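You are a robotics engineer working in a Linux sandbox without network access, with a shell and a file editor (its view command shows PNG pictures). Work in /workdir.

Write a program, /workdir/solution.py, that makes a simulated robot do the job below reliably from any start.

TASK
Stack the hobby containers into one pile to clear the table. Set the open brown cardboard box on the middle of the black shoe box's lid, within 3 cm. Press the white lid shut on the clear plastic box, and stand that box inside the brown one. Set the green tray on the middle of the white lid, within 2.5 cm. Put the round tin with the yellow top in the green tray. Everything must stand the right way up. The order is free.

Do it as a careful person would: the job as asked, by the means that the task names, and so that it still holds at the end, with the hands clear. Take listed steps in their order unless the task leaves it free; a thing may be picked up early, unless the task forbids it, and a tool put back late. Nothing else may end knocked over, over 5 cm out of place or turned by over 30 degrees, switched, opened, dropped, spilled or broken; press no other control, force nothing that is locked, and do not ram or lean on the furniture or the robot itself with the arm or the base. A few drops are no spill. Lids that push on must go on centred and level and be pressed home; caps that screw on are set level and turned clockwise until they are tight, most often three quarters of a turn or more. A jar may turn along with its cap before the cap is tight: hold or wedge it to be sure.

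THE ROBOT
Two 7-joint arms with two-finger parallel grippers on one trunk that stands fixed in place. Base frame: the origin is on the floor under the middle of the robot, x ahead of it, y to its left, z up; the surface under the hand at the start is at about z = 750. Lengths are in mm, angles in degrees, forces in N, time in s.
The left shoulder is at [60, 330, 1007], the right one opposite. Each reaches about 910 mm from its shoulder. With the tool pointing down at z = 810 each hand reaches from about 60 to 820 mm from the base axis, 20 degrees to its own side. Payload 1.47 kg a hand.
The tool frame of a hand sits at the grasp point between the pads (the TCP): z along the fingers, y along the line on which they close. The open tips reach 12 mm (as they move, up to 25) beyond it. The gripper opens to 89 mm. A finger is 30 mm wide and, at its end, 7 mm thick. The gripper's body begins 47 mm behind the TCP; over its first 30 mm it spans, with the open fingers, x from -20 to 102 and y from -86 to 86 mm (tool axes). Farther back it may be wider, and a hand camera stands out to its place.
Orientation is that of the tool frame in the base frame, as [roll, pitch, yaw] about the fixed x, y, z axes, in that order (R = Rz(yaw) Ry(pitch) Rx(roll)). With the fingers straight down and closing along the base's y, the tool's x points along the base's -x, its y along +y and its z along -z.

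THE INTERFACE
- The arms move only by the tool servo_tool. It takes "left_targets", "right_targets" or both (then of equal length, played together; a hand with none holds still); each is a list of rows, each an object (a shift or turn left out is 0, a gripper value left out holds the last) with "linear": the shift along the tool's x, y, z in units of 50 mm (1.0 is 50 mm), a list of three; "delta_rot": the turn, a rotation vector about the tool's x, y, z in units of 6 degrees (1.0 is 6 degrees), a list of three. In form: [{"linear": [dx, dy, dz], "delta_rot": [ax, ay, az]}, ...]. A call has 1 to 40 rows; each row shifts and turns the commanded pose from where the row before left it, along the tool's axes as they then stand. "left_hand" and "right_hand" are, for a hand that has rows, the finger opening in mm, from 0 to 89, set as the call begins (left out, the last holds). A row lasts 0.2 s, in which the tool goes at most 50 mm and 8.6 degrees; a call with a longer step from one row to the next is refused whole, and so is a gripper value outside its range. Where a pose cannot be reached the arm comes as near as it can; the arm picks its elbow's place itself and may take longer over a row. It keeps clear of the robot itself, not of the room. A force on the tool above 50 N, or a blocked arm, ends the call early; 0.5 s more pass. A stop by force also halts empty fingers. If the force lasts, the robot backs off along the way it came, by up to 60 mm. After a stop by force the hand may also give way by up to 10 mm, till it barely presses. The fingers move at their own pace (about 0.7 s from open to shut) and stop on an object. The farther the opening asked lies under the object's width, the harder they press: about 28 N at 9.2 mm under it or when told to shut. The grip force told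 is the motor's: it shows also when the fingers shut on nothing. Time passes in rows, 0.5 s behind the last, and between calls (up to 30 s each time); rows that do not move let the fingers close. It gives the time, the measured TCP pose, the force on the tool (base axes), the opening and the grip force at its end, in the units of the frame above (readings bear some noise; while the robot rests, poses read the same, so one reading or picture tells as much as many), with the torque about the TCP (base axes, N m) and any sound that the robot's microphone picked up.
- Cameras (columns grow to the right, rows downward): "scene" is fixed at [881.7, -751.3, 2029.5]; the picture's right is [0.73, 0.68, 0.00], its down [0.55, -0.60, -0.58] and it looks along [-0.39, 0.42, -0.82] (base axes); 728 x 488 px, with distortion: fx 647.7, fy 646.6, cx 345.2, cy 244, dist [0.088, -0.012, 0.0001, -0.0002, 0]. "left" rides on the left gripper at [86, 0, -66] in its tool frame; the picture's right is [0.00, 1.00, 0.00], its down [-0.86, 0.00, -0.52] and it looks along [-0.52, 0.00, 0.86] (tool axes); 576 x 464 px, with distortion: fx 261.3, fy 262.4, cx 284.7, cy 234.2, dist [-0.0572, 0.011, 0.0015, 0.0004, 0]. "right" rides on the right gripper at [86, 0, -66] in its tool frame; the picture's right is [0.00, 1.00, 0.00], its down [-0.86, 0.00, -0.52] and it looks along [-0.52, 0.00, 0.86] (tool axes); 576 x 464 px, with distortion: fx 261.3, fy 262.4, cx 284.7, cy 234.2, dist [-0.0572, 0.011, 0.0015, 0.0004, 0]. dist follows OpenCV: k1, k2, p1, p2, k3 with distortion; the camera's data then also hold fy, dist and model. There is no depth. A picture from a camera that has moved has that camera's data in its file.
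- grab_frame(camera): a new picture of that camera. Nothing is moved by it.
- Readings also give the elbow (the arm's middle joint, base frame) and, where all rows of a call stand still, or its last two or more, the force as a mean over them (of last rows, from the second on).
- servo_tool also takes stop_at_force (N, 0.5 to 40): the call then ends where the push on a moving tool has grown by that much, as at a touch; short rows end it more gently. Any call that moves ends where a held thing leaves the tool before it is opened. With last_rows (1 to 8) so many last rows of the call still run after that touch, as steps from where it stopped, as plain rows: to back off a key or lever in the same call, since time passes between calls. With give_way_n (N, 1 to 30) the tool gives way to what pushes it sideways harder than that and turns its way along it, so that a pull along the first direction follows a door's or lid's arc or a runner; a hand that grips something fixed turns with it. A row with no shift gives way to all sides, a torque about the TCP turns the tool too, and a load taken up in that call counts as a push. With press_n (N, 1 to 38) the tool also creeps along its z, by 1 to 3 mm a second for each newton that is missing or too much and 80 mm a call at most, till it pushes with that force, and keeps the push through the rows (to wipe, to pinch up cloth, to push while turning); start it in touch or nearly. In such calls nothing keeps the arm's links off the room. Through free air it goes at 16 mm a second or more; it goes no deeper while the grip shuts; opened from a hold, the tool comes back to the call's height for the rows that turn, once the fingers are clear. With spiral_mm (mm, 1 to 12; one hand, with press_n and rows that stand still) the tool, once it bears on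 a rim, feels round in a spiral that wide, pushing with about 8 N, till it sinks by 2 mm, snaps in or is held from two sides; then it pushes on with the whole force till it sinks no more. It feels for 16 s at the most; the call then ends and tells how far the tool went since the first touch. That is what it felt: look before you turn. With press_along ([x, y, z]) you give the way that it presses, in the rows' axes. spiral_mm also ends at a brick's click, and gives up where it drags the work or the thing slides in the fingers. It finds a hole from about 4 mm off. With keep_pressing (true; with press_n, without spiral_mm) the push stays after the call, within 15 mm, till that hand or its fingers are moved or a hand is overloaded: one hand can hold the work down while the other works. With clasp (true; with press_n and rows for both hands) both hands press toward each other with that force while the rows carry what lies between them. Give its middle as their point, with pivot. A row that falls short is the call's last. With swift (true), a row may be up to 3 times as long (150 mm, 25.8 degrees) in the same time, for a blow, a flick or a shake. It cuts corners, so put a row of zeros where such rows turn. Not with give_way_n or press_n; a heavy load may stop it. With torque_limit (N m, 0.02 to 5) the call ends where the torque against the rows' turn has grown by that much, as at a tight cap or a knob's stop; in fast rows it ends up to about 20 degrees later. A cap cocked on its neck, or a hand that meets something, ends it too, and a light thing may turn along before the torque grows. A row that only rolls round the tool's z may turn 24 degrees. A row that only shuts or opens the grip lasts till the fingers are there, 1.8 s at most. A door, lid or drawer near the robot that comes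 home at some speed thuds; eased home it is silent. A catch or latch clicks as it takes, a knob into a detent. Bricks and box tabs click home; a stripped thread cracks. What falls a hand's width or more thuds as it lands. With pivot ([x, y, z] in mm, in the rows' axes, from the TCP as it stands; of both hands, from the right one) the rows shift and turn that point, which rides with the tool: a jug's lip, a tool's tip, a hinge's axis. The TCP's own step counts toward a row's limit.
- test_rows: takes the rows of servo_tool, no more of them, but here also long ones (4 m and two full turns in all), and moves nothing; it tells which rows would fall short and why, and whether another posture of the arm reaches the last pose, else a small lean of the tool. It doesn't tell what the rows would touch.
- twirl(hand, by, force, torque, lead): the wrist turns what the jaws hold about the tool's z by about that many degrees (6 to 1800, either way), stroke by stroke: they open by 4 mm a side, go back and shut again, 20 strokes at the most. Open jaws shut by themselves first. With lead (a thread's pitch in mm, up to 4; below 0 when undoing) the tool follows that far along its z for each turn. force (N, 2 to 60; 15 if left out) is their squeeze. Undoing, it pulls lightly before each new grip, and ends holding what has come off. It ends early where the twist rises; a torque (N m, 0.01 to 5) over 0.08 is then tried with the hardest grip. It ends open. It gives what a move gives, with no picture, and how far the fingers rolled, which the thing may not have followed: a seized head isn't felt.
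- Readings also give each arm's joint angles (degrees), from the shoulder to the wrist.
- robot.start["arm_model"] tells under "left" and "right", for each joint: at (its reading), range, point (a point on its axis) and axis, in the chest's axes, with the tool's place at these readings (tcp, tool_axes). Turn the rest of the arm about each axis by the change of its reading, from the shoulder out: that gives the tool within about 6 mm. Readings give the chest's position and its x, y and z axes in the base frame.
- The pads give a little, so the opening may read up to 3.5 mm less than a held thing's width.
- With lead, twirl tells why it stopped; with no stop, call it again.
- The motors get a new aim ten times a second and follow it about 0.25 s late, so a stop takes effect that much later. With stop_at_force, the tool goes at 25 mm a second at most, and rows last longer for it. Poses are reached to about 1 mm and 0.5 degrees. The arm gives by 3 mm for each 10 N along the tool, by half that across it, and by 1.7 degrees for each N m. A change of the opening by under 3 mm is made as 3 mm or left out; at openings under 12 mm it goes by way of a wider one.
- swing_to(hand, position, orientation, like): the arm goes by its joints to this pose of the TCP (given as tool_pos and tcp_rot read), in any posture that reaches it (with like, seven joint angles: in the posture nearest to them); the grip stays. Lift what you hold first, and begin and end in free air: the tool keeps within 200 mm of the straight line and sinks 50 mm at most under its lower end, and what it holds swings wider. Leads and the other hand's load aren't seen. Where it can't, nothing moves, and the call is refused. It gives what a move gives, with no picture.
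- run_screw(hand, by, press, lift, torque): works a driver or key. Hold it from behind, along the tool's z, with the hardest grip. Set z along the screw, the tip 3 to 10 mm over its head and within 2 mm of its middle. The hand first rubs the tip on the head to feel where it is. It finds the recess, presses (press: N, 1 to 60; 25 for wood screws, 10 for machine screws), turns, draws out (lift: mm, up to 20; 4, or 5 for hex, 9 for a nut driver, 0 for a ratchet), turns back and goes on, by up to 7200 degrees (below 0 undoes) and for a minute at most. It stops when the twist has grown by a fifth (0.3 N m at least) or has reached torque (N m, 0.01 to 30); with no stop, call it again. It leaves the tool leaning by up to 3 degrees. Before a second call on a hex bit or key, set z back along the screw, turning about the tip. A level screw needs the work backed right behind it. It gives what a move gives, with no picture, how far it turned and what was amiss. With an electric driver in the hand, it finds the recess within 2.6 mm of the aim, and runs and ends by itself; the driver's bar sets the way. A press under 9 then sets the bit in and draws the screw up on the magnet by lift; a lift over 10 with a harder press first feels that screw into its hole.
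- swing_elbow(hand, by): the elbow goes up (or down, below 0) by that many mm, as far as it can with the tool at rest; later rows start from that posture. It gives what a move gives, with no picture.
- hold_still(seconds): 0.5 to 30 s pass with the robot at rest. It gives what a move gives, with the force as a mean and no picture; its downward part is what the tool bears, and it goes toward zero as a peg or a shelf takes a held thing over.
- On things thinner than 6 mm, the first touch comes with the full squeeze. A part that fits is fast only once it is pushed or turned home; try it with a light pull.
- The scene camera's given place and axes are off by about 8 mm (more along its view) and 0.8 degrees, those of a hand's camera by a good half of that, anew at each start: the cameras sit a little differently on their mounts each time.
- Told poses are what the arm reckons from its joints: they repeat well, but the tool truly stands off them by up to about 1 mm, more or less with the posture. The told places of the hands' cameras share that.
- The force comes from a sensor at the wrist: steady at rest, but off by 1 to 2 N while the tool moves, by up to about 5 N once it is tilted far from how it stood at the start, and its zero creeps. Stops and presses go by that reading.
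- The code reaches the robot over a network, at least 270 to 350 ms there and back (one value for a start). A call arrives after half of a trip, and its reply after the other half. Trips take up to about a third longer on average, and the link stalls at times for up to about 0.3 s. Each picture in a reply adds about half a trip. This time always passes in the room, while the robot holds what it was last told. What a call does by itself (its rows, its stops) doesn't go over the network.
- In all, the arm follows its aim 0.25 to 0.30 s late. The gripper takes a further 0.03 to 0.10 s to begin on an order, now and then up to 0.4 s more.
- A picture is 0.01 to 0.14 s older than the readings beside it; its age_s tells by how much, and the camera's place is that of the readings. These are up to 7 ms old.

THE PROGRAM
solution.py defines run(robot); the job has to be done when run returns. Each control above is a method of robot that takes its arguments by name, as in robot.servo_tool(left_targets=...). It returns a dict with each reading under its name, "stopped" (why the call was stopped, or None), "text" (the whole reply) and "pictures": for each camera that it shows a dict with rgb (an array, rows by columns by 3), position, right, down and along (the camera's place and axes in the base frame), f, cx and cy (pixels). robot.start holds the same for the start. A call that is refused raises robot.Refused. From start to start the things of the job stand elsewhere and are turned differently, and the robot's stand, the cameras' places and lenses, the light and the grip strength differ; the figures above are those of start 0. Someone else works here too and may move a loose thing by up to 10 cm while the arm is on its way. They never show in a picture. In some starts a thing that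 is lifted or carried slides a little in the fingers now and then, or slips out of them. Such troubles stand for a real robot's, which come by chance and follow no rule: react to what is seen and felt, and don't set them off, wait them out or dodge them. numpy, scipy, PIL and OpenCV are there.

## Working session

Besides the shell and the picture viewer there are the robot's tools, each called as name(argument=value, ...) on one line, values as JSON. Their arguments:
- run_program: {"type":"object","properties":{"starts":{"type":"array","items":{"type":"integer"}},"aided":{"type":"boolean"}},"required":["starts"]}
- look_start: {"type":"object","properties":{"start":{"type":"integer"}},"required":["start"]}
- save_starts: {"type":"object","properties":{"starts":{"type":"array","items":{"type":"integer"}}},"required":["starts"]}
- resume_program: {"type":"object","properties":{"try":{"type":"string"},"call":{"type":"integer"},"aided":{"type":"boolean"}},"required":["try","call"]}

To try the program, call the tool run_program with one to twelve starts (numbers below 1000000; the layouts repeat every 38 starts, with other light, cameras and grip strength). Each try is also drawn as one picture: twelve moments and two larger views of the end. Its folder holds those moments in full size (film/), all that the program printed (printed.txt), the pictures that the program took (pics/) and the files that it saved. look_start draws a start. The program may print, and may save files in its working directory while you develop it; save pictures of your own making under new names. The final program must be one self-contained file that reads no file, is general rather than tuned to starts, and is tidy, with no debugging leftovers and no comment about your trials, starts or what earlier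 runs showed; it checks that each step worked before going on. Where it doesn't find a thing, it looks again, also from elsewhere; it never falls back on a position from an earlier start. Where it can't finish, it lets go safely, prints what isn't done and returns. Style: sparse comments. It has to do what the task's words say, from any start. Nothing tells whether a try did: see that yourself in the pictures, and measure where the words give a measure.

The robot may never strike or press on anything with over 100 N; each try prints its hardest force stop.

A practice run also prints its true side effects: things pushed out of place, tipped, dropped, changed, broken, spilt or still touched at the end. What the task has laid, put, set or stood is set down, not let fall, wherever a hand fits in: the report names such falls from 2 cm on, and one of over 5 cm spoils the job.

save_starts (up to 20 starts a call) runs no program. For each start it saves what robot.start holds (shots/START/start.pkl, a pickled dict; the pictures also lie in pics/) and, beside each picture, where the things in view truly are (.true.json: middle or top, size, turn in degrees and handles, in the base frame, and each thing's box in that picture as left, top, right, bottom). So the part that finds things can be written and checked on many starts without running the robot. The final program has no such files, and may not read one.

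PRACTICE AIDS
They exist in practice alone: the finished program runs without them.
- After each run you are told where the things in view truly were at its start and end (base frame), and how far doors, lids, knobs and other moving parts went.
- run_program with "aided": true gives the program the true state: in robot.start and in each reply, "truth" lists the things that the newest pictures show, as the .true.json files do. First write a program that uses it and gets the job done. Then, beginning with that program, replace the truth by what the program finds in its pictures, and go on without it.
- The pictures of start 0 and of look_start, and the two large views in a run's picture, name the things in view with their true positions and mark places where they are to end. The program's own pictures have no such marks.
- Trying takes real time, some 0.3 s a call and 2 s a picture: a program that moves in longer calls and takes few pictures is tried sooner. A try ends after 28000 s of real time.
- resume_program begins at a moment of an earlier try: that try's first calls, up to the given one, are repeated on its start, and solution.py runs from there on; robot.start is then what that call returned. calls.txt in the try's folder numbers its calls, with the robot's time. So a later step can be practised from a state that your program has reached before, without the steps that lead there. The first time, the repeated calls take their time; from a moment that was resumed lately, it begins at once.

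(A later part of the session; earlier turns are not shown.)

```bash
cd /workdir && cat src/b_vision.py
```

```text
# ---------------------------------------------------------------- seeing

MOUNT_SLACK = (5, 5, 8, 0.5, 0.5, 0.5)
FLAT = (30, 30, 1e-3, 1e-3, 1e-3, 10)
LEVEL = (30, 30, 8, 1e-3, 1e-3, 10)
LOOSE = (30, 30, 8, 5, 5, 10)
GRASPED = (4, 3, 3, 2, 2, 1)
SLID = (3, 0.5, 4, 3, 4, 0.5)


def sample(image, uv, how=cv2.INTER_LINEAR):
    values = cv2.remap(image, uv.astype(np.float32).reshape(-1, *uv.shape[-2:]), None, how)
    return values.reshape(uv.shape[:-1] + image.shape[2:])


class View:
    """One picture of a hand camera, brightened if it is dim. `mount` is the camera's offset from its told place."""

    def __init__(self, picture, mount, tool, opening):
        self.picture, self.mount = picture, mount
        self.rgb = cv2.GaussianBlur(picture['rgb'].astype(np.float32), (0, 0), 0.7)
        table = self.rgb[bare_table(self.rgb)][:, 2]
        self.rgb *= np.clip(175 / np.median(table), 1, 2.2) if len(table) else 1
        self.told = Pose(picture['position'], np.stack([picture[k] for k in ('right', 'down', 'along')], 1))
        self.tones = {}
        self.free = np.zeros(self.rgb.shape[:2], np.uint8)
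        self.free[4:-30, 4:-4] = 1
        y, z = opening / 2, fingertip(opening)
        finger = ((y - 4, z + 4), (y + 12, z + 4), (y - 4, z - 60), (y + 20, z - 60))
        knuckle = ((y, z - 42), (y + 26, z - 42), (0, z - 80), (max(y + 26, 55), z - 80))
        for side, part in product((1, -1), (finger, knuckle)):
            self.hide(tool @ [(x, side * a, b) for x in (-18, 19) for a, b in part])

    def hide(self, points, margin=0):
        outline = cv2.convexHull(self.project(points).astype(np.int32))
        cv2.fillConvexPoly(self.free, outline, 0)
        if margin:
            cv2.polylines(self.free, [outline], True, 0, 2 * margin)

    def rays(self, points, mount=None):
        """Undistorted image coordinates and depths."""
        camera = self.told @ Pose().varied(self.mount if mount is None else mount)
        local = (points - camera.p) @ camera.R
        depth = np.maximum(local[..., 2], 5)
        return np.clip(local[..., :2] / depth[..., None], -3, 3), depth

    def project(self, points, mount=None):
        x, y = np.moveaxis(self.rays(points, mount)[0], -1, 0)
        lens, r = self.picture, x * x + y * y
        k1, k2, p1, p2, k3 = lens['dist']
        gain = 1 + r * (k1 + r * (k2 + r * k3))
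        return np.stack([(x * gain + 2 * p1 * x * y + p2 * (r + 2 * x * x)) * lens['f'] + lens['cx'],
                         (y * gain + 2 * p2 * x * y + p1 * (r + 2 * y * y)) * lens['fy'] + lens['cy']], -1)

    def tone(self, thing):
        if thing not in self.tones:
            self.tones[thing] = thing.tone(self.rgb).astype(np.float32)
        return self.tones[thing]

    def colours(self, points):
        """The pixels at those of the points that are in sight."""
        uv = self.project(points)
        return sample(self.rgb, uv)[sample(self.free, uv, cv2.INTER_NEAREST) > 0]

    def edges(self, thing, pose, reach, mount=None):
        """Searches across the thing's expected outline, `reach` pixels each way, for its edge.

        Gives the outline's points that are in sight (in the thing's frame), where their edges are seen,
        the normals (scaled down for near points) and whether the edge is distinct.
        """
        corners = cv2.convexHull(self.rays(pose @ thing.hull, mount)[0].astype(np.float32), returnPoints=False)
        loop = thing.hull[np.append(corners, corners[0])]
        length = np.r_[0, np.cumsum(np.linalg.norm(np.diff(loop, axis=0), axis=1))]
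        stations = (np.arange(160) + 0.5) / 160 * length[-1]
        points, ahead = (np.stack([np.interp(stations + d, length, c) for c in loop.T], 1) for d in (0, 0.3))
        uv = self.project(pose @ points, mount)
        along = self.project(pose @ ahead, mount) - uv
        along /= np.linalg.norm(along, axis=1, keepdims=True) + 1e-9
        scale = np.maximum(1, 200 / self.rays(pose @ points, mount)[1])[:, None]
        across = along[:, ::-1] * [1, -1] * scale
        steps = np.arange(-reach - 3, reach + 3.1, 0.5)
        lines = uv[:, None] + steps[:, None] * across[:, None]
        seen = sample(self.free, lines[:, ::3], cv2.INTER_NEAREST).all(1)
        profile = np.mean([sample(self.tone(thing), lines + d * along[:, None]) for d in (-1.2, 0, 1.2)], 0)
        drop, steps = profile[:, :-6] - profile[:, 6:], steps[3:-3]
        row = np.arange(len(drop))
        best = np.argmax((drop * np.exp(-0.6 * (steps / reach) ** 2))[:, 2:-2], 1) + 2
        best += (drop[row, best + 1] > drop[row, best]).astype(int) - (drop[row, best - 1] > drop[row, best])
        a, b, c = (drop[row, best + k] for k in (-1, 0, 1))
        offset = steps[best] + 0.5 * np.clip((a - c) / np.minimum(2 * (a - 2 * b + c), -1e-6), -0.5, 0.5)
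        return points[seen], (uv + offset[:, None] * across)[seen], (across / scale ** 2)[seen], b[seen] > 0.04

    def misfit(self, pose, edges, mount=None):
        points, uv, normals, _ = edges
        return ((self.project(pose @ points, mount) - uv) * normals).sum(1)

    def match(self, thing, pose):
        """How well the picture bears out the pose, from 0 to 1. It must be pinned along both axes."""
        edges = self.edges(thing, pose, 4)
        points, distinct = edges[0], edges[3]
        if len(points) < 20:
            return 0.0
        hits = distinct & (abs(self.misfit(pose, edges)) < 1.5)
        beyond = abs(points[:, :2]) - thing.half
        for axis in (0, 1):
            sides = [(beyond.argmax(1) == axis) & (points[:, axis] * s > 0) for s in (1, -1)]
            if max(hits[side].sum() / (side.sum() + 2) for side in sides) < 0.45:
                return 0.0
        return hits.mean() * min(1.0, 0.7 + len(points) / 400)

    def plausible(self, thing, pose, expected=False):
        """Whether the colours fit inside the outline and, for a thing found anew on the table, around it."""
        grid = [(x * thing.half[0], y * thing.half[1], thing.height)
                for x, y in product(np.linspace(-0.7, 0.7, 9), repeat=2)]
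        inside = self.colours(pose @ grid)
        coloured = len(inside) < 8 or thing.colour(inside).mean() > (0.3 if thing.clear else 0.65)
        if pose.p[2] > TABLE + 50:
            return coloured or thing.clear
        around = self.colours(pose @ ring(thing.height, *(2 * thing.half + 40), thing.half.min()))
        return coloured and (expected or bare_table(around).sum() > 0.27 * len(around))

    def shows_table(self, points):
        """True for points behind which the bare table is seen, so that nothing can be there."""
        uv = self.project(points)
        return bare_table(sample(self.rgb, uv)) & (sample(self.free, uv, cv2.INTER_NEAREST) > 0)

    def outlines(self, hulls, count=48):
        """Pixels round the outline of each of many sets of points, and the outward normals there."""
        uv = self.project(hulls).astype(np.float32)
        compass = np.float32([unit(a)[:2] for a in range(0, 361, 15)])
        loop = np.take_along_axis(uv, (uv @ compass.T).argmax(1)[..., None], 1)
        length = np.cumsum(np.linalg.norm(np.diff(loop, axis=1, prepend=loop[:, :1]), axis=2) + 1e-3, 1)
        lap = 2 * np.arange(len(loop))[:, None]
        known, wanted = (lap + length / length[:, -1:]).ravel(), lap + (np.arange(count) + 0.5) / count
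        here, ahead = (np.dstack([np.interp(wanted + d, known, loop[..., k].ravel()) for k in (0, 1)])
                       for d in (0, 0.002))
        along = (ahead - here) / (np.linalg.norm(ahead - here, axis=2, keepdims=True) + 1e-9)
        return here, along[..., ::-1] * [1, -1]

    def candidates(self, thing, area, count=4, cell=4.0):
        """Likely level poses in an area (middle, half sizes), by a template search in the view from above."""
        (x, y, z), (dx, dy) = area
        xs, ys = np.arange(x - dx, x + dx, cell), np.arange(y - dy, y + dy, cell)
        grid = np.dstack([*np.meshgrid(xs, ys), np.full((len(ys), len(xs)), z + thing.height)])
        uv = self.project(grid)
        free = cv2.erode(sample(self.free, uv, cv2.INTER_NEAREST), np.ones((3, 3), np.uint8))
        free &= (self.rays(grid)[1] > 20) & (np.linalg.norm(grid - self.told.p, axis=2) < 800)
        tone = cv2.GaussianBlur(sample(self.tone(thing), uv), (0, 0), 0.8)
        gy, gx = np.gradient(tone)
        weight = free / np.maximum(np.hypot(gx, gy), 0.04)
        inflow = -np.gradient(gx * weight, axis=1) - np.gradient(gy * weight, axis=0)
        outline = ring(*thing.rings[0])[:, :2].astype(np.float32) / cell
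        field = (inflow / cv2.arcLength(outline, True)
                 + 0.5 * free * thing.colour(sample(self.rgb, uv)) / cv2.contourArea(outline)).astype(np.float32)
        middle = int(np.linalg.norm(thing.half) / cell) + 2
        yaws = [0] if thing.round else range(0, 180, 5)
        scores = []
        for yaw in yaws:
            template = np.zeros((2 * middle + 1,) * 2, np.uint8)
            corners = (outline @ rot('z', yaw)[:2, :2].T + middle) * 16
            cv2.fillConvexPoly(template, corners.round().astype(np.int32), 255, cv2.LINE_AA, 4)
            scores.append(cv2.filter2D(field, -1, template / np.float32(255), borderType=cv2.BORDER_CONSTANT))
        best, turn = np.max(scores, 0), np.argmax(scores, 0)
        for _ in range(count):
            j, i = np.unravel_index(best.argmax(), best.shape)
            if best[j, i] < 0.35:
                break
            pose = Pose([xs[i], ys[j], z], rot('z', yaws[turn[j, i]]))
            yield pose
            if not thing.round and thing.half.min() > 0.8 * thing.half.max():
                yield pose.turned(90)
            cv2.circle(best, (int(i), int(j)), 7, 0, -1)


def fit(thing, guess, views, slack, frame=None, start=0, calibrate=False):
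    """The pose near `guess` that fits the outlines in the views; with `calibrate`, also the camera's mount.

    `slack` is the expected shift along, and turn about, the axes of `frame`.
    """
    frame = frame or Pose(guess.p)
    spread = np.array([*slack, *(MOUNT_SLACK if calibrate else ())], float)
    x = np.zeros(len(spread)) + start

    def unpack(x):
        return frame @ Pose().varied(x[:6]) @ frame.inverse() @ guess, (x[6:] if calibrate else None)

    for reach in (14, 10, 6, 4, 3):
        edges = [view.edges(thing, unpack(x)[0], reach, unpack(x)[1]) for view in views]
        distinct = np.concatenate([e[3] for e in edges])
        if distinct.sum() < 12:
            break

        def misfit(x):
            pose, offset = unpack(x)
            return np.concatenate([view.misfit(pose, e, offset) for view, e in zip(views, edges)])[distinct]

        error = misfit(x)
        slopes = np.stack([(misfit(x + d) - error) / 0.01 for d in 0.01 * np.eye(len(x))], 1)
        step = np.zeros(len(x))
        for scale in np.geomspace(reach / 2, reach / 7, 6):
            weight = 0.45 / (1 + ((error + slopes @ step) / scale) ** 2)
            step = -np.linalg.solve(slopes.T * weight @ slopes + np.diag(spread ** -2),
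                                    slopes.T @ (weight * error) + x / spread ** 2)
        x += step
    return unpack(x) if calibrate else unpack(x)[0]


def track(view, thing, guess, tool, slack):
    """The pose of a held thing, or None. A large slide is believed only if it fits clearly better."""
    score, best = 0.35, None
    for start in (np.zeros(6), *(9 * s * np.eye(6)[axis] for axis, s in product((2, 3, 4), (1, -1)))):
        pose = fit(thing, guess, [view], slack, tool, start)
        match = view.match(thing, pose)
        if match > score + 0.15:
            score, best = match, pose
        if score > 0.7:
            break
    return best


def follow(view, thing):
    """The pose of a thing that stands level in the pile, or None."""
    pose = fit(thing, thing.pose, [view], FLAT)
    if view.match(thing, pose) > 0.5:
        return pose
    for start in view.candidates(thing, (thing.pose.p, (280, 280))):
        pose = fit(thing, start, [view], FLAT)
        if view.match(thing, pose) > 0.8 and view.plausible(thing, pose):
            return pose
    return None


def locate(view, thing, areas, guess=None, least=0.55):
    """The pose of a thing at rest in one of the areas, or None. It is level unless the picture says otherwise."""
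    def judge(pose):
        pose = fit(thing, pose, [view], LOOSE)
        expected = guess is not None and pose.apart(guess) < 25
        doubt = 0.012 * max(0, pose.tilt - 4) + 0.03 * max(0, TABLE - 12 - pose.p[2])
        return view.plausible(thing, pose, expected) * (view.match(thing, pose) - doubt), pose

    score, pose = judge(guess) if guess else (0, None)
    if score < 0.85:
        others = [judge(fit(thing, start, [view], LEVEL)) for area in areas for start in view.candidates(thing, area)]
        score, pose = max([(score, pose)] + others, key=lambda found: found[0])
    if score < least:
        return None
    z = min((middle[2] for middle, _ in areas), key=lambda z: abs(z - pose.p[2]))
    if thing.flat and abs(z - pose.p[2]) < 9:
        level = fit(thing, pose.level(z), [view], FLAT)
        if view.match(thing, level) > (0.5 if pose.tilt < 5 else score - 0.12):
            return level
    return pose


def agreement(thing, views, middles, turns, reach):
    """For many poses at once, how much contrast the views show across the outline, `reach` mm each way."""
    corners = thing.body[::1 + len(thing.body) // 40] - thing.height / 2 * UP
    hulls = middles[:, None] + corners @ turns.transpose(0, 2, 1)
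    score = -0.03 * np.maximum(0, TABLE - 3 - hulls[..., 2].min(1))
    if thing.shiny:
        # Only metal that faces upward stands out; the rest mirrors the table.
        upward = turns[:, 2] @ (corners / abs(corners).max(0)).T
        top = np.take_along_axis(hulls, upward.argmax(1)[:, None, None], 1)
        hulls = np.where(upward[..., None] > -0.1, hulls, top)
    for view in views:
        uv, normals = view.outlines(hulls)
        step = normals * np.maximum(1.2, reach * view.picture['f'] / view.rays(middles)[1])[:, None, None]
        contrast = thing.contrast(sample(view.rgb, uv - step), sample(view.rgb, uv + step))
        score += np.where(sample(view.free, uv, cv2.INTER_NEAREST), contrast, 0.2).mean(1) / len(views)
    return score


def search(thing, views, middle, spread, avoid=()):
    """The score and pose of a thing that may lie any way up, by a random search that narrows in."""
    random = np.random.default_rng(0)
    middles = middle + np.multiply(spread, random.uniform(-1, 1, (32000, 3)))
    votes = sum(thing.hint(sample(view.rgb, view.project(middles))).astype(float) for view in views)
    middles = middles[np.argsort(-(votes + 1.5 * random.random(len(votes))) * (middles[:, 2] > TABLE))[:6000]]
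    angles = random.uniform(0, 360, middles.shape)
    angles[:, 1] = random.normal(random.choice([0, 0, 40, 65, 90, 115, 140, 180, 180], len(angles)), 10)
    turns = Rotation.from_euler('zxz', angles, degrees=True)
    for keep, reach in zip(np.geomspace(400, 3, 14).astype(int), np.geomspace(14, 1.2, 14)):
        brood = max(1, min(200, 3000 // len(middles)))
        parents = np.repeat(np.arange(len(middles)), brood)
        steps = reach * random.uniform(0.2, 1.2, (len(parents), 1)) * random.normal(size=(2, len(parents), 3))
        steps[:, ::brood] = 0
        middles = middles[parents] + 0.7 * steps[0]
        turns = Rotation.from_rotvec(steps[1] / thing.half.mean()) * turns[parents]
        barred = sum(np.linalg.norm(middles - spot, axis=1) < 45 for spot in avoid)
        scores = (agreement(thing, views, middles, turns.as_matrix(), reach) - barred).reshape(-1, brood)
        best = np.argsort(-scores.max(1))[:keep]
        chosen = best * brood + scores.argmax(1)[best]
        middles, turns = middles[chosen], turns[chosen]
    return scores.max(), Pose(middles[0], turns[0].as_matrix()).back(thing.height / 2)


def shows_tabs(lid, pose, views):
    """Whether the two tabs of a lid's underside stand out above what the pose takes for its top."""
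    tabs = pose @ list(product((-84.5, 84.5), np.linspace(-18, 18, 5), (20, 22, 24, 26)))
    grey = []
    for view in views:
        outline = cv2.convexHull(view.project(pose @ lid.hull).astype(np.float32))
        beyond = [cv2.pointPolygonTest(outline, uv.tolist(), True) < -1.8 for uv in view.project(tabs)]
        white = view.colours(pose @ ring(14, 100, 50, 20))
        if any(beyond) and len(white):
            pixels = view.colours(tabs[beyond])
            grey += list((greyness(pixels) > 0.6) & (pixels.min(-1) > 0.55 * np.median(white.min(-1))))
    return sum(grey) > 0.45 * len(grey) + 2


def yellowness(tin, pose, views):
    """Above zero if the face that the pose takes for the tin's top looks yellow, below if it looks like metal."""
    face = pose @ np.vstack([ring(24, d, d, d / 2) for d in (20, 50)])
    pixels = [view.colours(face) for view in views if (pose.inverse() @ view.told.p)[2] > 50]
    return np.median(tin.tone(np.vstack(pixels))) - 0.13 if sum(map(len, pixels)) else 0.0


class Ground:
    """A map of the table from some views: how much bare room there is, and where something unknown may stand."""

    CELL, CORNER, SHAPE = 5, np.array([150, -900]), (190, 360)

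    def __init__(self, views, things):
        self.views = views
        self.spots = np.dstack([np.indices(self.SHAPE).transpose(1, 2, 0) * self.CELL + self.CORNER,
                                np.full(self.SHAPE, TABLE)])
        known = np.zeros(self.SHAPE, np.uint8)
        for thing in things:
            cv2.fillConvexPoly(known, cv2.convexHull(np.int32(self.cells(thing.pose @ thing.body)[::-1]).T), 1)
        bare = self.empty(self.spots)
        self.room = self.CELL * cv2.distanceTransform(np.uint8(bare & (known == 0)), cv2.DIST_L2, 5)
        self.unknown = ~bare & (cv2.dilate(known, np.ones((5, 5), np.uint8)) == 0)

    def cells(self, points):
        index = np.clip(((points[:, :2] - self.CORNER) / self.CELL).round(), 0, np.subtract(self.SHAPE, 1))
        return tuple(index.astype(int).T)

    def empty(self, points):
        return np.any([view.shows_table(points) for view in self.views], 0)

    def risk(self, points):
        """Grows with the number of low points that may meet something unknown."""
        low = points[(points[:, 2] < TABLE + 110) & self.unknown[self.cells(points)]]
        return np.where(low[:, 2] < TABLE + 25, 8, 1)[~self.empty(low)].sum() if len(low) else 0

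    def clearings(self, arm, count=4):
        """The roomiest bare spots within the arm's easy reach, with their radii."""
        reach = np.linalg.norm((self.spots - arm.shoulder)[..., :2], axis=2)
        merit = self.room - abs(reach - 420) * 0.3 - 2 * np.maximum(0, abs(reach - 420) - 110)
        for _ in range(count):
            best = np.unravel_index(merit.argmax(), self.SHAPE)
            yield self.spots[best], self.room[best]
            merit[np.linalg.norm(self.spots - self.spots[best], axis=2) < 60] = -1e3
```

```bash
cd /workdir && cat src/c_arm.py
```

```text
# ---------------------------------------------------------------- moving

class Arm:
    """One arm with its camera."""

    def __init__(self, robot, side):
        self.robot, self.side = robot, side
        self.sign = 1 if side == 'left' else -1
        self.shoulder = np.add(robot.start['chest position'], robot.start['arm_model'][side]['point'][0])
        self.rest = Pose([340, self.sign * 450, 1100], down(0))
        self.mount = np.zeros(6)
        self.grasp = self.load = self.held = None
        self.cramped = False
        self.read(robot.start)

    def read(self, reply):
        self.tool = Pose(reply[self.side + '_tool_pos'], rot('xyz', reply[self.side + '_tcp_rot']))
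        self.opening = reply[self.side + '_gripper_width']
        self.told = reply.get('text') or ''

    def look(self):
        picture = self.robot.grab_frame(camera=self.side)['pictures'][self.side]
        return View(picture, self.mount, self.tool, self.opening)

    def azimuth(self, pose):
        return bearing(pose.p - self.shoulder)

    def radius(self, pose):
        return np.linalg.norm((pose.p - self.shoulder)[:2])

    def twist(self, pose):
        return wrap(heading(pose.R) - self.azimuth(pose))

    def stretch(self, pose):
        """Distance from the shoulder to the nearest place that the wrist's first joint can take."""
        wrist = pose.back(247).p - self.shoulder
        along = wrist @ pose.R[:, 2]
        return np.hypot(np.linalg.norm(wrist - along * pose.R[:, 2]) - 76, along)

    def effort(self, pose):
        twist = abs(self.twist(pose))
        return (0.3 * twist + 10 * max(0, twist - 145) + 0.2 * self.radius(pose)
                + 2 * max(0, 300 - self.radius(pose.back(247)))
                + 10 * max(0, self.stretch(pose + 30 * UP) - STRETCH + 5))

    def reachable(self, pose):
        """The pose, shifted toward or away from the shoulder as far as reach demands."""
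        outward = unit(self.azimuth(pose))
        pose = pose + outward * max(0, 260 - self.radius(pose))
        while self.stretch(pose) > STRETCH and self.radius(pose) > 300:
            pose = pose + -4 * outward
        return pose

    def between(self, start, end, step, swing=8.4):
        """Poses along a straight move whose turn goes the way round that keeps the wrist within its range."""
        a, b = (self.azimuth(pose) + self.twist(pose) for pose in (start, end))
        first = rot('z', -a) @ start.R
        lean = Rotation.from_matrix(first.T @ rot('z', -b) @ end.R).as_rotvec(degrees=True)
        turn = abs(b - a) + np.linalg.norm(lean)
        count = int(np.ceil(max(1, np.linalg.norm(end.p - start.p) / step, turn / swing)))
        return [Pose(start.p + t * (end.p - start.p), rot('z', a + t * (b - a)) @ first @ about(lean, t))
                for t in np.arange(1, count + 1) / count]

    def rows(self, poses, step, swing=8.4):
        way = [self.tool]
        for pose in poses:
            way += self.between(way[-1], pose, step, swing)
        return [{'linear': (row.p / 50).tolist(),
                 'delta_rot': (Rotation.from_matrix(row.R).as_rotvec(degrees=True) / 6).tolist()}
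                for row in (start.inverse() @ end for start, end in zip(way, way[1:]))]

    def can_follow(self, poses):
        try:
            reply = self.robot.test_rows(**{self.side + '_targets': self.rows(poses, 250, 32)})
        except self.robot.Refused:
            return False
        return 'every row is in reach' in reply['text']

    def servo(self, rows, opening=None, **options):
        """Plays the rows and gives the reason if they were stopped. Notices a lost load."""
        if opening is not None:
            options[self.side + '_hand'] = float(opening)
        stop = ''
        for i in range(0, len(rows), 40):
            reply = self.robot.servo_tool(**{self.side + '_targets': rows[i:i + 40]}, **options)
            self.read(reply)
            stop = reply['stopped'] or ''
            if stop:
                break
        if self.load and ('left the tool' in stop or self.opening < self.grasp.gauge[0]):
            raise self.unload().setback('slipped out')
        return stop

    def unload(self):
        thing, self.load = self.load, None
        thing.pose = self.tool @ self.held
        return thing

    def at(self, pose, within):
        return np.linalg.norm(self.tool.p - pose.p) < within and self.tool.angle_to(pose) < within / 2

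    def move(self, *poses, step=45, opening=None):
        stop = self.servo(self.rows(poses, step) + STILL, opening)
        if not stop and not self.at(poses[-1], 3):
            stop = self.servo(self.rows(poses[-1:], 15) + STILL, stop_at_force=12)
        if stop or not self.at(poses[-1], 6):
            self.cramped = not stop
            raise Setback(f'the {self.side} arm did not get through')

    def feel(self, pose, force, step=2):
        """Goes slowly toward the pose; true if something was touched on the way."""
        return bool(self.servo(self.rows([pose], step), stop_at_force=force))

    def press(self, force):
        """Presses along the fingers; true if something snaps."""
        self.servo(STILL * 8, press_n=force)
        return 'snap' in self.told

    def ease_off(self):
        self.servo(self.rows([self.tool.back(30)], 6) + STILL)

    def grip(self, opening):
        self.servo(STILL * 3, opening)

    def let_go(self, distance):
        """Opens the fingers if they were to hold something, and draws them back."""
        if self.load:
            self.unload()
        if self.grasp:
            self.grip(self.grasp.release)
        self.grasp = None
        self.move(self.reachable(self.tool.back(distance)), step=15)

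    def route(self, start, end):
        """Poses that lead above everything on the table."""
        z = max(SAFE_Z + 1.5 * max(0, start.lean - 40, end.lean - 40), min(start.p[2], end.p[2]))
        return [self.reachable(p.at_height(z)) for p in (start, end) if p.p[2] < z and start.apart(end) > 30] + [end]

    def travel(self, pose, opening=None):
        if self.cramped:
            self.servo(self.rows([self.reachable(self.tool.at_height(max(1120, self.tool.p[2])))], 25))
            self.cramped = not self.unfold()
        self.move(*self.route(self.tool, self.reachable(pose)), opening=opening)

    @property
    def parked(self):
        return self.at(self.rest, 8)

    def park(self):
        if not self.parked:
            self.travel(self.rest)

    def unfold(self):
        """Swings to the resting place in a posture from which the whole table can be worked."""
        try:
            self.read(self.robot.swing_to(hand=self.side, position=self.rest.p.tolist(), orientation=[180, 0, 0],
                                          like=[0, -20, 0, 110, 0, 90, 0]))
        except self.robot.Refused:
            return False
        return self.parked

    def viewpoint(self, thing, turn=0, farther=0):
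        """A pose from which the camera has the whole thing in sight."""
        top = Pose(thing.middle + thing.height / 2 * UP)
        tilt = np.clip((self.radius(top) - 600) / 6, 0, 35)
        R = down(self.azimuth(top), tilt) @ rot('z', -turn)
        return self.reachable(Pose(top.p, R) @ Pose([0.45 * (thing.sight - 160), 0, -thing.sight - farther]))

    def round_about(self, middle):
        """Poses that show the surroundings of a place from three sides."""
        ways = self.azimuth(middle) + np.array([-90, 0, 90])
        return [Pose(middle.p + 110 * unit(way), down(way)).at_height(1170) for way in ways]

    def lookouts(self):
        """Poses that between them show this arm's part of the table."""
        return [Pose([x, self.sign * y, z], down(self.sign * way, tilt)) for x, y, z, way, tilt in (
            (480, 480, 1200, 90, 0), (560, 250, 1180, 0, 25), (400, 450, 1180, 0, 0),
            (470, 150, 1180, -45, 0), (600, 480, 1150, 10, 25), (640, 150, 1130, -20, 30))]
```

```bash
cd /workdir && cat src/d_job.py
```

```text
# ---------------------------------------------------------------- the job

class Job:
    STEPS, MISSES = 40, 7

    def __init__(self, robot):
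        self.left, self.right = self.arms = Arm(robot, 'left'), Arm(robot, 'right')
        self.things = self.shoe, self.box, self.tub, self.lid, self.tray, self.tin = make_things()
        self.pile = []
        self.album = []
        self.failures = []
        self.origin = None
        self.disturbed = False

    def work(self):
        waiting = [self.right, self.left]
        for _ in range(3):
            waiting = [arm for arm in waiting if not arm.unfold()]
        for _ in range(self.STEPS):
            try:
                self.advance()
            except Setback as setback:
                print(f'Trying again: {setback}.')
                self.album, self.disturbed = [], bool(self.pile)
                self.recover()
            if len(self.pile) == len(self.things):
                return
        raise Unfinished('too many tries')

    def advance(self):
        """Takes the step that the state of things calls for."""
        thing = self.things[len(self.pile)]
        if thing.misses >= self.MISSES:
            raise Unfinished(f'the {thing.name} cannot be gripped')
        if thing is self.shoe:
            self.prepare()
        elif thing.astray:
            self.rescue(thing)
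        elif self.disturbed and not (thing.pose and thing.pose.p[2] > TABLE + 50):
            self.check_top()
        elif thing is self.lid:
            self.close_tub()
        else:
            self.place(thing, 6)
            self.pile.append(thing)

    def use(self, arm):
        for other in self.arms:
            if other is not arm:
                other.park()
        return arm

    def nearest(self, pose):
        return min(self.arms, key=lambda arm: arm.radius(pose))

    def arm_for(self, thing):
        arm = self.left if thing in (self.shoe, self.box, self.tin) else self.right
        return self.nearest(thing.pose) if thing.pose and thing.pose.p[1] * arm.sign < -150 else arm

    def known(self):
        return [thing for thing in self.things if thing.pose]

    def crowding(self, shape, tools, thing=None, ground=None):
        """A cost for points of the hand that come too near anything but the thing, at these poses of the tool."""
        points, room = np.vstack([tool @ shape[:, :3] for tool in tools]), np.tile(shape[:, 3], len(tools))
        cost = 25 * max(0, (room + TABLE - points[:, 2]).max()) + (ground.risk(points) if ground else 0)
        for other in self.known():
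            if other is not thing:
                lack = room - other.distance(points)
                cost += 25 * max(0, lack.max()) + 3 * max(0, (lack + room).max())
        return cost

    # Finding things

    def areas(self):
        """Where a thing can lie: on the table, on the shoe box or in the brown one, and on top of the pile."""
        areas = [((600, 0, TABLE), (500, 800))]
        for base in dict.fromkeys(self.pile[1:2] + self.pile[-1:]):
            areas.append((base.pose.p + base.floor * UP, (280, 240)))
        return areas

    def spot(self, view, thing, guess=None, least=0.55):
        pose = follow(view, thing) if thing in self.pile else locate(view, thing, self.areas(), guess, least)
        if pose:
            thing.renew(pose, view)
        if pose and thing is self.lid and thing in self.pile:
            self.tub.pose = thing.pose.at_height(self.tub.pose.p[2])
        return pose is not None

    def spot_base(self, view, thing):
        """Renews the pose of the pile's top from what shows of it beside the thing."""
        view.hide(thing.pose @ thing.body, 5)
        return self.spot(view, self.pile[-1])

    def look_from(self, arm, pose):
        while self.crowding(hand(89), [pose]):
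            pose = arm.reachable(pose + 15 * UP)
        self.use(arm)
        try:
            arm.travel(pose)
        except Setback:
            if not arm.cramped:
                raise
        return arm.look()

    def inspect(self, arm, thing):
        """Looks at a thing from close by, if need be from two sides, and renews its pose; false if it isn't there."""
        for _ in range(3):
            expected = thing.pose
            poses = arm.viewpoint(thing), arm.viewpoint(thing, 90, 70)
            if not any(self.spot(self.look_from(arm, pose), thing, expected) for pose in poses):
                return False
            if np.linalg.norm(thing.pose.p - expected.p) < 45:
                break
        return True

    def overviews(self, first):
        """Pictures of the table: those at hand, then new ones from either side, then all with less demand."""
        yield from ((arm, view, 0.8) for arm, view in reversed(self.album) if arm is first)
        fresh = []
        for arm in sorted(self.arms, key=lambda arm: arm is not first):
            for pose in arm.lookouts():
                fresh.append((arm, self.look_from(arm, pose)))
                self.album = self.album[-5:] + fresh[-1:]
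                yield *fresh[-1], 0.8
        yield from ((arm, view, 0.55) for arm, view in fresh)

    def find(self, thing):
        """Looks where the thing was last, then all over the table."""
        if thing.pose and self.inspect(self.arm_for(thing), thing):
            return
        for arm, view, least in self.overviews(self.arm_for(thing)):
            if self.spot(view, thing, least=least) and self.inspect(arm, thing):
                return
        raise Unfinished(f'the {thing.name} is not to be seen')

    def sight(self, thing):
        """Renews the pose of a loose thing, which is astray if it doesn't stand where it was last."""
        if not thing.pose:
            self.find(thing)
        elif not self.inspect(self.arm_for(thing), thing):
            raise thing.setback('is not where it was', missed=True)

    def calibrate(self, arm, thing):
        """Finds how the camera sits on the hand, from pictures of one thing taken with the hand turned about."""
        self.find(thing)
        views = []
        for turn, farther in ((0, 0), (-110, 0), (0, 170), (110, 0)):
            view = self.look_from(arm, arm.viewpoint(thing, turn, farther))
            if self.spot(view, thing, thing.pose):
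                views.append((view, thing.pose))
        if len(views) >= 3:
            middle = Pose(np.mean([pose.p for _, pose in views], 0), views[0][1].R).level(TABLE)
            views = [view for view, _ in views]
            for start in (middle, middle.turned(90)):
                pose, arm.mount[:] = fit(thing, start, views, FLAT, calibrate=True)
                if min(view.match(thing, pose) for view in views) > 0.55:
                    thing.pose = pose
                    return
        arm.mount[:] = 0
        raise Setback(f'the {arm.side} camera\'s pictures of the {thing.name} do not agree')

    def prepare(self):
        for arm, thing in ((self.right, self.tub), (self.left, self.box)):
            if not arm.mount.any():
                self.calibrate(arm, thing)
        # From one side alone, an edge of the shoe box may be lost against the robot's dark stand.
        shoe = self.shoe
        self.find(shoe)
        arm = self.arm_for(shoe)
        views = [shoe.view] + [self.look_from(arm, arm.viewpoint(shoe, turn)) for turn in (-90, 90)]
        guesses = [locate(view, shoe, self.areas(), shoe.pose) or shoe.pose for view in views]
        shoe.pose = max((fit(shoe, guess.level(TABLE), views, FLAT) for guess in guesses),
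                        key=lambda pose: sum(view.match(shoe, pose) for view in views))
        self.pile.append(shoe)

    # Picking up and setting down

    def grasp_cost(self, thing, grasp, tools, ground):
        shape, tool = hand(grasp.opening), tools[0]
        body = shape[FINGER_POINTS:]
        failed = sum(np.linalg.norm(tool.p - old.p) + tool.angle_to(old) < 35 for old in self.failures)
        return (grasp.cost + 120 * failed + self.crowding(shape, tools, thing, ground)
                + 25 * max(0, (body[:, 3] - thing.distance(tool @ body[:, :3])).max()))

    def plan(self, thing):
        """The easiest arm and grasp, and the turn about the vertical that the thing gets on the pile."""
        base, ground = self.pile[-1], Ground([thing.view], self.known())
        lengthwise = (self.shoe if base is self.box else base).pose.yaw
        options = []
        for grasp in thing.grasps:
            tool = thing.pose @ grasp.pose
            cost = self.grasp_cost(thing, grasp, [tool], ground)
            for arm, turn in product(self.arms, thing.turns):
                yaw = lengthwise + turn - heading(grasp.pose.R)
                there = Pose(base.pose.p + base.floor * UP, rot('z', yaw)) @ grasp.pose
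                options.append((cost + arm.effort(tool) + arm.effort(there), arm, grasp, yaw - base.pose.yaw))
        return min(options, key=lambda option: option[0])[1:]

    def confirm(self, arm, thing, within):
        """Looks again on the way in and follows small changes."""
        before = thing.pose
        if not self.spot(arm.look(), thing, before):
            raise thing.setback('is no longer where it was seen', missed=True)
        if thing.pose.apart(before) > within or abs(wrap(thing.pose.yaw - before.yaw)) > 8:
            raise Setback(f'the {thing.name} has been moved')

    def take(self, arm, thing, grasp):
        """Closes in gently along the fingers, and grips."""
        tool = thing.pose @ grasp.pose
        self.failures.append(tool)
        arm.grasp = grasp
        arm.move(tool.back((tool.p - arm.tool.p) @ tool.R[:, 2]), step=10)
        goal = tool.back(9 * grasp.shallow)
        if arm.feel(goal, 3, step=4) and np.linalg.norm(arm.tool.p - goal.p) > 4:
            raise thing.setback('is not free to be gripped', missed=True)
        if grasp.shallow and arm.feel(tool.back(-7), 2):
            arm.servo(STILL * 4, grasp.squeeze, press_n=3)
        else:
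            arm.grip(grasp.squeeze)
        if not grasp.gauge[0] <= arm.opening <= grasp.gauge[1]:
            raise thing.setback('is not between the fingers', missed=True)
        if not thing.astray:
            held = track(arm.look(), thing, thing.pose, arm.tool, GRASPED)
            if not held:
                raise thing.setback('is not held as it should be', missed=True)
            thing.pose = held
        self.failures.clear()
        arm.load, arm.held, self.origin, thing.misses = thing, arm.tool.inverse() @ thing.pose, arm.tool, 0

    def pick(self, arm, thing, grasp):
        self.use(arm).travel((thing.pose @ grasp.pose).back(thing.sight), grasp.opening)
        self.confirm(arm, thing, 20)
        tips = (grasp.pose @ [0, 0, fingertip(grasp.opening)])[2]
        arm.move((thing.pose @ grasp.pose).back((thing.height + 16 - tips) / -grasp.pose.R[2, 2]), step=30)
        self.confirm(arm, thing, 10)
        self.take(arm, thing, grasp)

    def carry(self, arm, end):
        lifted = arm.reachable(arm.tool.at_height(max(end.p[2], arm.tool.p[2] + 55)))
        arm.move(arm.tool + 12 * UP, step=4)
        arm.move(lifted, step=25)
        arm.move(end, step=30)

    def put(self, arm, thing, turn, shift):
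        """Carries the thing over the pile, corrects for how it lies in the hand by then, and sets it down."""
        base = self.pile[-1]
        wall = base.height - base.floor

        def goal():
            seat = base.pose.level(base.pose.p[2] + base.floor).turned(turn)
            return Pose(seat @ shift, seat.R)

        hover = goal() @ arm.held.inverse() + (wall + 45) * UP
        if thing is self.lid:
            # Held off to the side, the lid leaves the clear box in sight.
            hover = hover + hover.R[:, 1] * np.sign(arm.held.p[1]) * 85 + 10 * UP
        self.carry(arm, arm.reachable(hover))
        view = arm.look()
        thing.pose = track(view, thing, arm.tool @ arm.held, arm.tool, SLID) or arm.tool @ arm.held
        self.spot_base(view, thing)
        arm.held = arm.tool.inverse() @ thing.pose
        tool = goal() @ arm.held.inverse()
        arm.move(tool.at_height(arm.tool.p[2]), step=12)
        arm.feel(tool + (wall + 20) * UP, 4, step=5)
        touched = arm.feel(tool + -12 * UP, 1 if thing is self.lid else 2)
        if touched and arm.tool.p[2] > tool.p[2] + 5:
            touched = arm.feel(tool + -12 * UP, 2)
        if not touched or arm.tool.p[2] - tool.p[2] > (wall - 4 if wall > 5 else 18):
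            raise Setback(f'the {thing.name} did not come to rest on the {base.name}')
        arm.let_go(thing.height + 20)
        thing.pose, thing.placed = goal(), True

    def recover(self):
        """Sets a load back where it was taken, and gets the hands up and out of the way."""
        for arm in self.arms:
            if arm.load:
                arm.load.astray = True
                with suppress(Setback):
                    self.carry(arm, arm.reachable(self.origin.at_height(max(arm.tool.p[2] + 55, self.origin.p[2]))))
                    arm.move(self.origin + 80 * UP, step=25)
                with suppress(Setback):
                    if arm.load:
                        arm.feel(arm.tool.at_height(TABLE), 2, step=3)
            with suppress(Setback):
                if arm.grasp or arm.tool.p[2] < SAFE_Z:
                    arm.let_go(75)

    def place(self, thing, tilt):
        """Moves the thing until it is seen to sit on top of the pile."""
        self.sight(thing)
        if thing.placed and self.sits(thing, tilt):
            return
        if thing is self.lid and thing.pose.R[2, 0] > 0:
            thing.pose = thing.pose.turned(180)
        arm, grasp, turn = self.plan(thing)
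        # The lid fits too closely to be aimed home. It is laid on overhanging the near side and the end
        # with the long tab (on which it stood raised), and is then nudged in.
        shift = [-3.5, 4 * np.sign(grasp.pose.p[1]), 0] if thing is self.lid else [0, 0, 0]
        self.pick(arm, thing, grasp)
        self.put(arm, thing, turn, shift)
        self.disturbed = False
        self.sight(thing)
        if thing is not self.lid:
            self.spot_base(thing.view, thing)
        if not (self.sits(thing, tilt) and self.top_in_place()):
            raise thing.setback(f'does not sit right on the {self.pile[-1].name}')

    def sits(self, thing, tilt, tolerance=None):
        base = self.pile[-1]
        return (thing.pose.apart(base.pose) < (tolerance or thing.tolerance) and thing.pose.tilt < tilt
                and abs(thing.pose.p[2] - base.pose.p[2] - base.floor) < 3 + tilt)

    def top_in_place(self):
        top = self.pile[-1]
        return top is self.shoe or top.pose.apart(self.pile[-2].pose) < 1.4 * top.tolerance

    def check_top(self):
        """Looks whether the top of the pile is still in its place; if not, it has to be placed anew."""
        top = self.pile[-1]
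        if top in (self.shoe, self.lid):
            self.find(top)
        elif not (self.inspect(self.arm_for(top), top) and self.top_in_place()):
            raise self.pile.pop().setback('has been pushed out of its place')
        self.disturbed = False

    # Fallen things

    def search_from(self, arm, poses, thing):
        """Pictures to search a thing in. The lid is blanked out where it might pass for the clear box."""
        views = [self.look_from(arm, pose) for pose in poses]
        if thing is self.tub and any(self.spot(view, self.lid, least=0.8) for view in views):
            for view in views:
                view.hide(self.lid.pose @ self.lid.body, 5)
        return views

    def sightings(self, thing):
        """Scores and poses for a thing, with the near and far views: round its last place, then all over."""
        regions = [(thing.pose.p, 330), (self.pile[-1].pose.p, 170)]
        regions += [((x, y), 250) for y, x in product((-450, 450, 0), (430, 720))]
        examined = []
        for (x, y, *_), spread in regions:
            middle = Pose([x, y, TABLE + 110])
            far = self.search_from(self.nearest(middle), self.nearest(middle).round_about(middle), thing)
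            for _ in range(2):
                score, thing.pose = search(thing, far, middle.p, (spread, spread, 120), examined)
                if score < (0.55 if thing.shiny else 0.4):
                    break
                examined.append(thing.middle)
                arm = self.nearest(thing.pose)
                poses = [arm.viewpoint(thing, turn, 30) for turn in (110, 0, -110)]
                near = self.search_from(arm, [pose.at_height(max(pose.p[2], 1010)) for pose in poses], thing)
                score, pose = search(thing, near, thing.middle, 35)
                yield score - 0.04 * sum(tool.apart(pose) < 60 for tool in self.failures), pose, near, far

    def survey(self, thing):
        """Finds a thing that may lie any way up. Gives the views that show it and its surroundings."""
        score = 0
        for count, sighting in enumerate(self.sightings(thing)):
            if sighting[0] > score:
                score, pose, near, far = sighting
            if score > max(0.6, 0.76 - 0.04 * count):
                break
        if score < 0.5:
            raise Unfinished(f'the {thing.name} is not to be seen')
        thing.pose = self.right_way_up(thing, pose, near)
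        self.spot_base(near[1], thing)
        return near + far

    def right_way_up(self, thing, pose, views):
        """Chooses between a pose and its like-looking flip."""
        if thing is not self.tub and pose.tilt > 90:
            pose = pose.flipped(thing.height)
        if thing is self.tin:
            flipped = yellowness(thing, pose.flipped(thing.height), views) > yellowness(thing, pose, views)
        else:
            pose = fit(thing, pose, views, LOOSE)
            # A grasp that has just failed speaks against what the tabs seem to show.
            flipped = thing is self.lid and shows_tabs(thing, pose, views) != len(self.failures) % 2
        return pose.flipped(thing.height) if flipped else pose

    def stands_ready(self, thing):
        """Whether the thing can be taken to its place from where it lies."""
        on_table = thing.pose.tilt < 8 and (thing.pose @ thing.body)[:, 2].min() < TABLE + 8
        on_pile = thing in (self.box, self.tub, self.tray) and self.sits(thing, 4, 150) and self.top_in_place()
        return (on_table or on_pile) and thing.misses < 2

    def rescue_options(self, thing, ground):
        """Arms, grasps and tool poses for setting the thing down nearer to upright, the most promising first."""
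        picks = []
        for grasp in thing.rescues:
            tool = thing.pose @ grasp.pose
            landing = tool.lean < 82 and thing.landing(grasp)
            if landing:
                way = [tool, tool.back(35), tool.back(75), tool.back(75) + 50 * UP, tool + 40 * UP]
                cost = self.grasp_cost(thing, grasp, way, ground) + tool.lean + landing.tilt
                cost += 100 * (landing.tilt > 80) + 100 * (landing.tilt > 100)
                if grasp.shallow and tool.p[2] > TABLE + 100:
                    cost += tool.apart(self.pile[-1].pose)
                picks += [(cost + arm.effort(tool), arm, grasp, landing) for arm in self.arms]
        clearings = {arm: list(ground.clearings(arm)) for arm in self.arms}
        options = []
        for cost, arm, grasp, landing in sorted(picks, key=lambda pick: pick[0])[:24]:
            ends = []
            for (spot, room), yaw in product(clearings[arm], range(0, 360, 30)):
                end = Pose(spot * [1, 1, 0], rot('z', yaw)) @ landing @ grasp.pose
                ends.append((cost + arm.effort(end) + 0.2 * end.angle_to(thing.pose @ grasp.pose)
                             + 4 * max(0, np.linalg.norm(thing.half) + 30 - room)
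                             + self.crowding(hand(grasp.release), [end, end.back(75)], thing, ground), arm, grasp, end))
            options += sorted(ends, key=lambda option: option[0])[:9:4]
        return [option[1:] for option in sorted(options, key=lambda option: option[0])]

    def ferry(self, arm, thing, grasp, end, ground):
        """Two raised poses between which hand and load pass clear of everything, as low as may be."""
        start, load = thing.pose @ grasp.pose, grasp.pose.inverse() @ thing.body
        load = np.vstack([load, (load + np.roll(load, 1, 0)) / 2])
        shape = np.vstack([hand(grasp.opening), np.c_[load, np.full(len(load), 18)]])
        for z in np.arange(max(start.p[2], end.p[2]) + 50, 1250, 25):
            a, b = (arm.reachable(pose.at_height(z)) for pose in (start, end))
            if not self.crowding(shape, [a, *arm.between(a, b, 30, 15)], thing, ground):
                break
        return a, b

    def rescue(self, thing):
        """Finds a thing that has gone astray and, if need be, stands it on a bare part of the table."""
        views = self.survey(thing)
        if self.stands_ready(thing):
            thing.astray = False
            return
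        views += [self.look_from(arm, arm.lookouts()[0]) for arm in self.arms]
        ground = Ground(views, self.known())
        self.use(None)
        for arm, grasp, end in self.rescue_options(thing, ground)[:40]:
            tool = thing.pose @ grasp.pose
            lifted, hover = self.ferry(arm, thing, grasp, end, ground)
            if arm.can_follow([*arm.route(arm.tool, tool.back(75)), tool, lifted, hover, end, end.back(75)]):
                break
        else:
            raise thing.setback('lies out of reach', missed=True)
        arm.travel(tool.back(75), grasp.opening)
        self.take(arm, thing, grasp)
        arm.move(arm.tool + 12 * UP, step=4)
        arm.move(lifted, step=15)
        arm.move(hover, end + 45 * UP, step=25)
        arm.feel(end + -25 * UP, 2, step=3)
        arm.let_go(75)

    # The lid

    def easiest(self, point, ways):
        arm, pose = min(((arm, Pose(point, down(way))) for arm, way in product(self.arms, ways)),
                        key=lambda option: option[0].effort(option[1]) + 80 * option[0].parked)
        return self.use(arm), pose

    def nudge(self, axis, side, rim):
        """Pushes one side of the loose lid inward with the back of a finger, till its skirt drops over the rim."""
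        lid = self.lid.pose
        outward = side * unit(lid.yaw + 90 * axis)
        edge = lid.at_height(rim + fingertip(0) - 5).p + outward * self.lid.half[axis]
        arm, pose = self.easiest(edge, (bearing(outward) + 90, bearing(outward) - 90))
        start = pose + 24 * outward
        arm.travel(start + 40 * UP, 0)
        if arm.feel(start, 3, step=5):
            raise Setback('a finger met something beside the lid')
        arm.feel(pose + 1 * outward, 8)
        arm.move(start, start + 40 * UP, step=15)

    def lid_level(self, arm, pose):
        """Height of the lid's middle, by touch."""
        if not arm.feel(pose + -10 * UP, 2):
            raise self.lid.setback('was not felt under the fingers')
        return arm.tool.p[2] - fingertip(0)

    def press(self, rim):
        """Presses the lid home, if it is felt to lie down on the rim; true if it is then shut."""
        arm, pose = self.easiest(self.lid.pose.at_height(rim + 4.5 + fingertip(0)).p,
                                 self.lid.pose.yaw + np.arange(0, 360, 90))
        arm.travel(pose + 35 * UP, 0)
        arm.move(pose + 14 * UP, step=12)
        loose = self.lid_level(arm, pose)
        shut = False
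        if loose < rim + 7:
            shut = any(arm.press(force) for force in (20, 30, 38))
            arm.ease_off()
            arm.move(pose + 12 * UP, step=6)
            shut |= self.lid_level(arm, pose) < min(loose - 1.2, rim + 3.6)
        arm.move(pose + 35 * UP, step=15)
        return shut

    def close_tub(self):
        self.place(self.lid, 16)
        rim = self.tub.pose.p[2] + self.tub.height
        pushed = []
        for _ in range(8):
            rise = 2 * self.lid.half * self.lid.pose.R[2, :2]
            if abs(rise).max() < 6 and self.press(rim):
                self.lid.pose = self.lid.pose.level(rim - 10.5)
                self.pile.append(self.lid)
                return self.check_top()
            sides = sorted(product((0, 1), (1, -1)), key=lambda s: s[1] * rise[s[0]] + 5 * pushed.count(s))
            pushed.append(sides[0])
            self.nudge(*sides[0], rim)
            self.sight(self.lid)
            if not self.sits(self.lid, 16, 60):
                break
            self.tub.pose = Pose(self.lid.pose.level(self.tub.pose.p[2]).p, self.tub.pose.R)
        raise self.lid.setback('has not gone down on the rim')

    def clear_hands(self):
        self.recover()
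        for arm in self.arms:
            try:
                arm.park()
            except Setback:
                arm.unfold()


def run(robot):
    job = Job(robot)
    try:
        job.work()
        print('The pile is complete.')
    except (Unfinished, robot.Refused) as reason:
        left = [thing.task for thing in job.things[1:] if thing not in job.pile]
        print(f'Stopped: {reason}. Not done: {"; ".join(left)}.')
    job.clear_hands()
```

```bash
cd /workdir && ls runs 2>/dev/null | tail -20; ls; cat dev/lg.sh dev/call.sh; cat dev/wrap.py | head -120
```

```text
040_start103
040_start104
040_start105
040_start106
040_start107
040_start108
040_start109
040_start110
040_start26
041_start0
041_start10
041_start107
041_start11
041_start17
041_start2
041_start22
041_start3
041_start33
041_start36
042_start3
dev
pics
runs
shots
solution.py
src
start0
#!/bin/bash
# dev/lg.sh run_start t0 t1 [s]   (s: hide servo lines)
awk -v a=$2 -v b=$3 '$1+0>=a && $1+0<=b' /workdir/runs/$1/log.txt | { if [ -n "$4" ]; then grep -vE "^ *[0-9.]+     [lr] "; else cat; fi; } | sed -E "s/\(.*hand\): the force on the tool changed.*/TOUCH/; s/'(left|right)_hand'/h/; s/stop_at_force/saf/" | tr -s ' ' | cut -c1-170
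#!/bin/bash
# first call at or after time t
grep -E "[0-9]" /workdir/runs/$1/calls.txt | awk -v t=$2 '{ for(i=1;i<=NF;i++) if ($i ~ /^[0-9]+\.[0-9]+$/) { if ($i+0>=t) {print; exit}; break } }'


# ======== dev wrapper
import pickle as _pk, sys as _sys, traceback as _tb
_LOG=open('log.txt','w'); _TR={}; _N=[0]; _T=[0]
_NAMES={'black shoe box':'shoe box','brown box':'kit box','clear box':'lidded parts box','white lid':'lid','green tray':'parts tray','round tin':'tin of beeswax'}
def _log(*a): _print('%6.1f'%_T[0],*[np.round(x,1).tolist() if isinstance(x,(np.ndarray,np.floating,float)) else x for x in a],file=_LOG,flush=True)
_print=print
def _say(*a): _log('SAY',*a); _print(*a)
def _err(thing,pose):
    if pose is None: return 'NONE'
    s='%s y%.1f t%.1f'%(pose.p.round(1).tolist(),pose.yaw,pose.tilt); t=_TR.get(_NAMES[thing.name])
    if t:
        c=np.array(t['centre']); d=(pose@[0,0,t['size'][2]/2]-c)@rot('z',t['yaw'])
        s+=' ERR %s %.1f (true t%d)'%(d.round(1).tolist(),0 if thing.round else wrap(pose.yaw-t['yaw'],180),t['tilt'])
    return s
class _Robot:
    def __init__(s,r): s.r=r; s.start=r.start; s.Refused=r.Refused
    def __getattr__(s,n):
        def call(**k):
            r=getattr(s.r,n)(**k); _T[0]=r.get('time_s',_T[0])
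            for t in r.get('truth',[]):
                if 'centre' in t: _TR[t['name']]=t
            if n=='test_rows' and 'every row is in reach' not in r['text']: _log('TEST',r['text'][:300].replace('\n',' | '))
            if n=='servo_tool':
                a='left' if 'left_targets' in k else 'right'
                snd=[l for l in r['text'].split('\n') if l.startswith('heard')]
                _log('   ',a[0],len(k[a+'_targets']),{q:v for q,v in k.items() if 'targets' not in q} or '',r[a+'_tool_pos'],r[a+'_tcp_rot'],'F',r.get(a+'_mean force',r[a+'_wrist_force']),'w',r[a+'_gripper_width'],(r['stopped'] or '')[11:75],snd or '')
            return r
        return call
def _hook(cls,name,f):
    old=getattr(cls,name)
    def new(*a,**k):
        r=old(*a,**k); f(r,*a,**k); return r
    setattr(cls,name,new)
def _looked(v,arm):
    f=_sys._getframe(2)
    while f.f_code.co_name in ('look_from','<listcomp>','new','search_from','<genexpr>'): f=f.f_back
    v.n=_N[0]; _N[0]+=1; v.why=f.f_code.co_name
    _pk.dump(dict(pictures={arm.side:v.picture},p=arm.tool.p,R=arm.tool.R,w=arm.opening,mount=arm.mount.copy(),truth=list(_TR.values())),open('s%03d_%s.pkl'%(v.n,v.why),'wb'))
_hook(Arm,'look',_looked)
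_hook(Job,'plan',lambda r,j,t,*a:_log('PLAN',t.name,r[0].side,r[1].pose.p,'head',heading((t.pose@r[1].pose).R),'tilt',r[1].pose.lean))
_hook(Job,'calibrate',lambda r,j,arm,t:_log('CAL',arm.side,np.round(arm.mount,2).tolist(),_err(t,t.pose)))
_hook(Job,'lid_level',lambda r,j,*a:_log('LEVEL',r-j.tub.pose.p[2]-61))
_hook(Job,'nudge',lambda r,j,*a:_log('NUDGE',a[:2]))
_hook(Job,'survey',lambda r,j,t:_log('SURVEY',t.name,'misses',t.misses,_err(t,t.pose)))
_hook(Job,'ferry',lambda r,j,arm,t,g,end,gr:_log('OPTION',arm.side,t.rescues.index(g),'lean',(t.pose@g.pose).lean,'cost',j.grasp_cost(t,g,[t.pose@g.pose],gr),'land',t.landing(g).tilt,'lean',end.lean,end.p,'z',r[0].p[2]))
_hook(Arm,'can_follow',lambda r,a,p:_log('CAN',r))
_hook(Arm,'unfold',lambda r,a:_log('UNFOLD',a.side,r))
_hook(Job,'prepare',lambda r,j:_log('SHOE',_err(j.shoe,j.shoe.pose)))
_hook(Arm,'let_go',lambda r,a,*x:_log('LETGO'))
_search=search
def search(t,views,m,s,*a):
    r=_search(t,views,m,s,*a); _log('SEARCH',views[0].n,t.name,'%.2f'%r[0],_err(t,r[1])); return r
_locate,_track,_run,_follow=locate,track,run,follow
def follow(v,t,*a,**k):
    p=_follow(v,t,*a,**k); _log('FOLLOW',v.n,v.why,t.name,'%.2f'%(v.match(t,p) if p else 0),_err(t,p)); return p
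def locate(v,t,*a,**k):
    p=_locate(v,t,*a,**k); _log('SEE',v.n,v.why,t.name,'%.2f'%(v.match(t,p) if p else 0),_err(t,p)); return p
def track(v,t,*a,**k):
    p=_track(v,t,*a,**k); _log('TRACK',v.n,v.why,t.name,'%.2f'%(v.match(t,p) if p else 0),_err(t,p)); return p
def run(robot):
    import builtins
    globals()['print']=lambda *a,**k:_print(*a,**k) if k else _say(*a)
    try: _run(_Robot(robot))
    except Exception: _log('CRASH',_tb.format_exc()); raise
```

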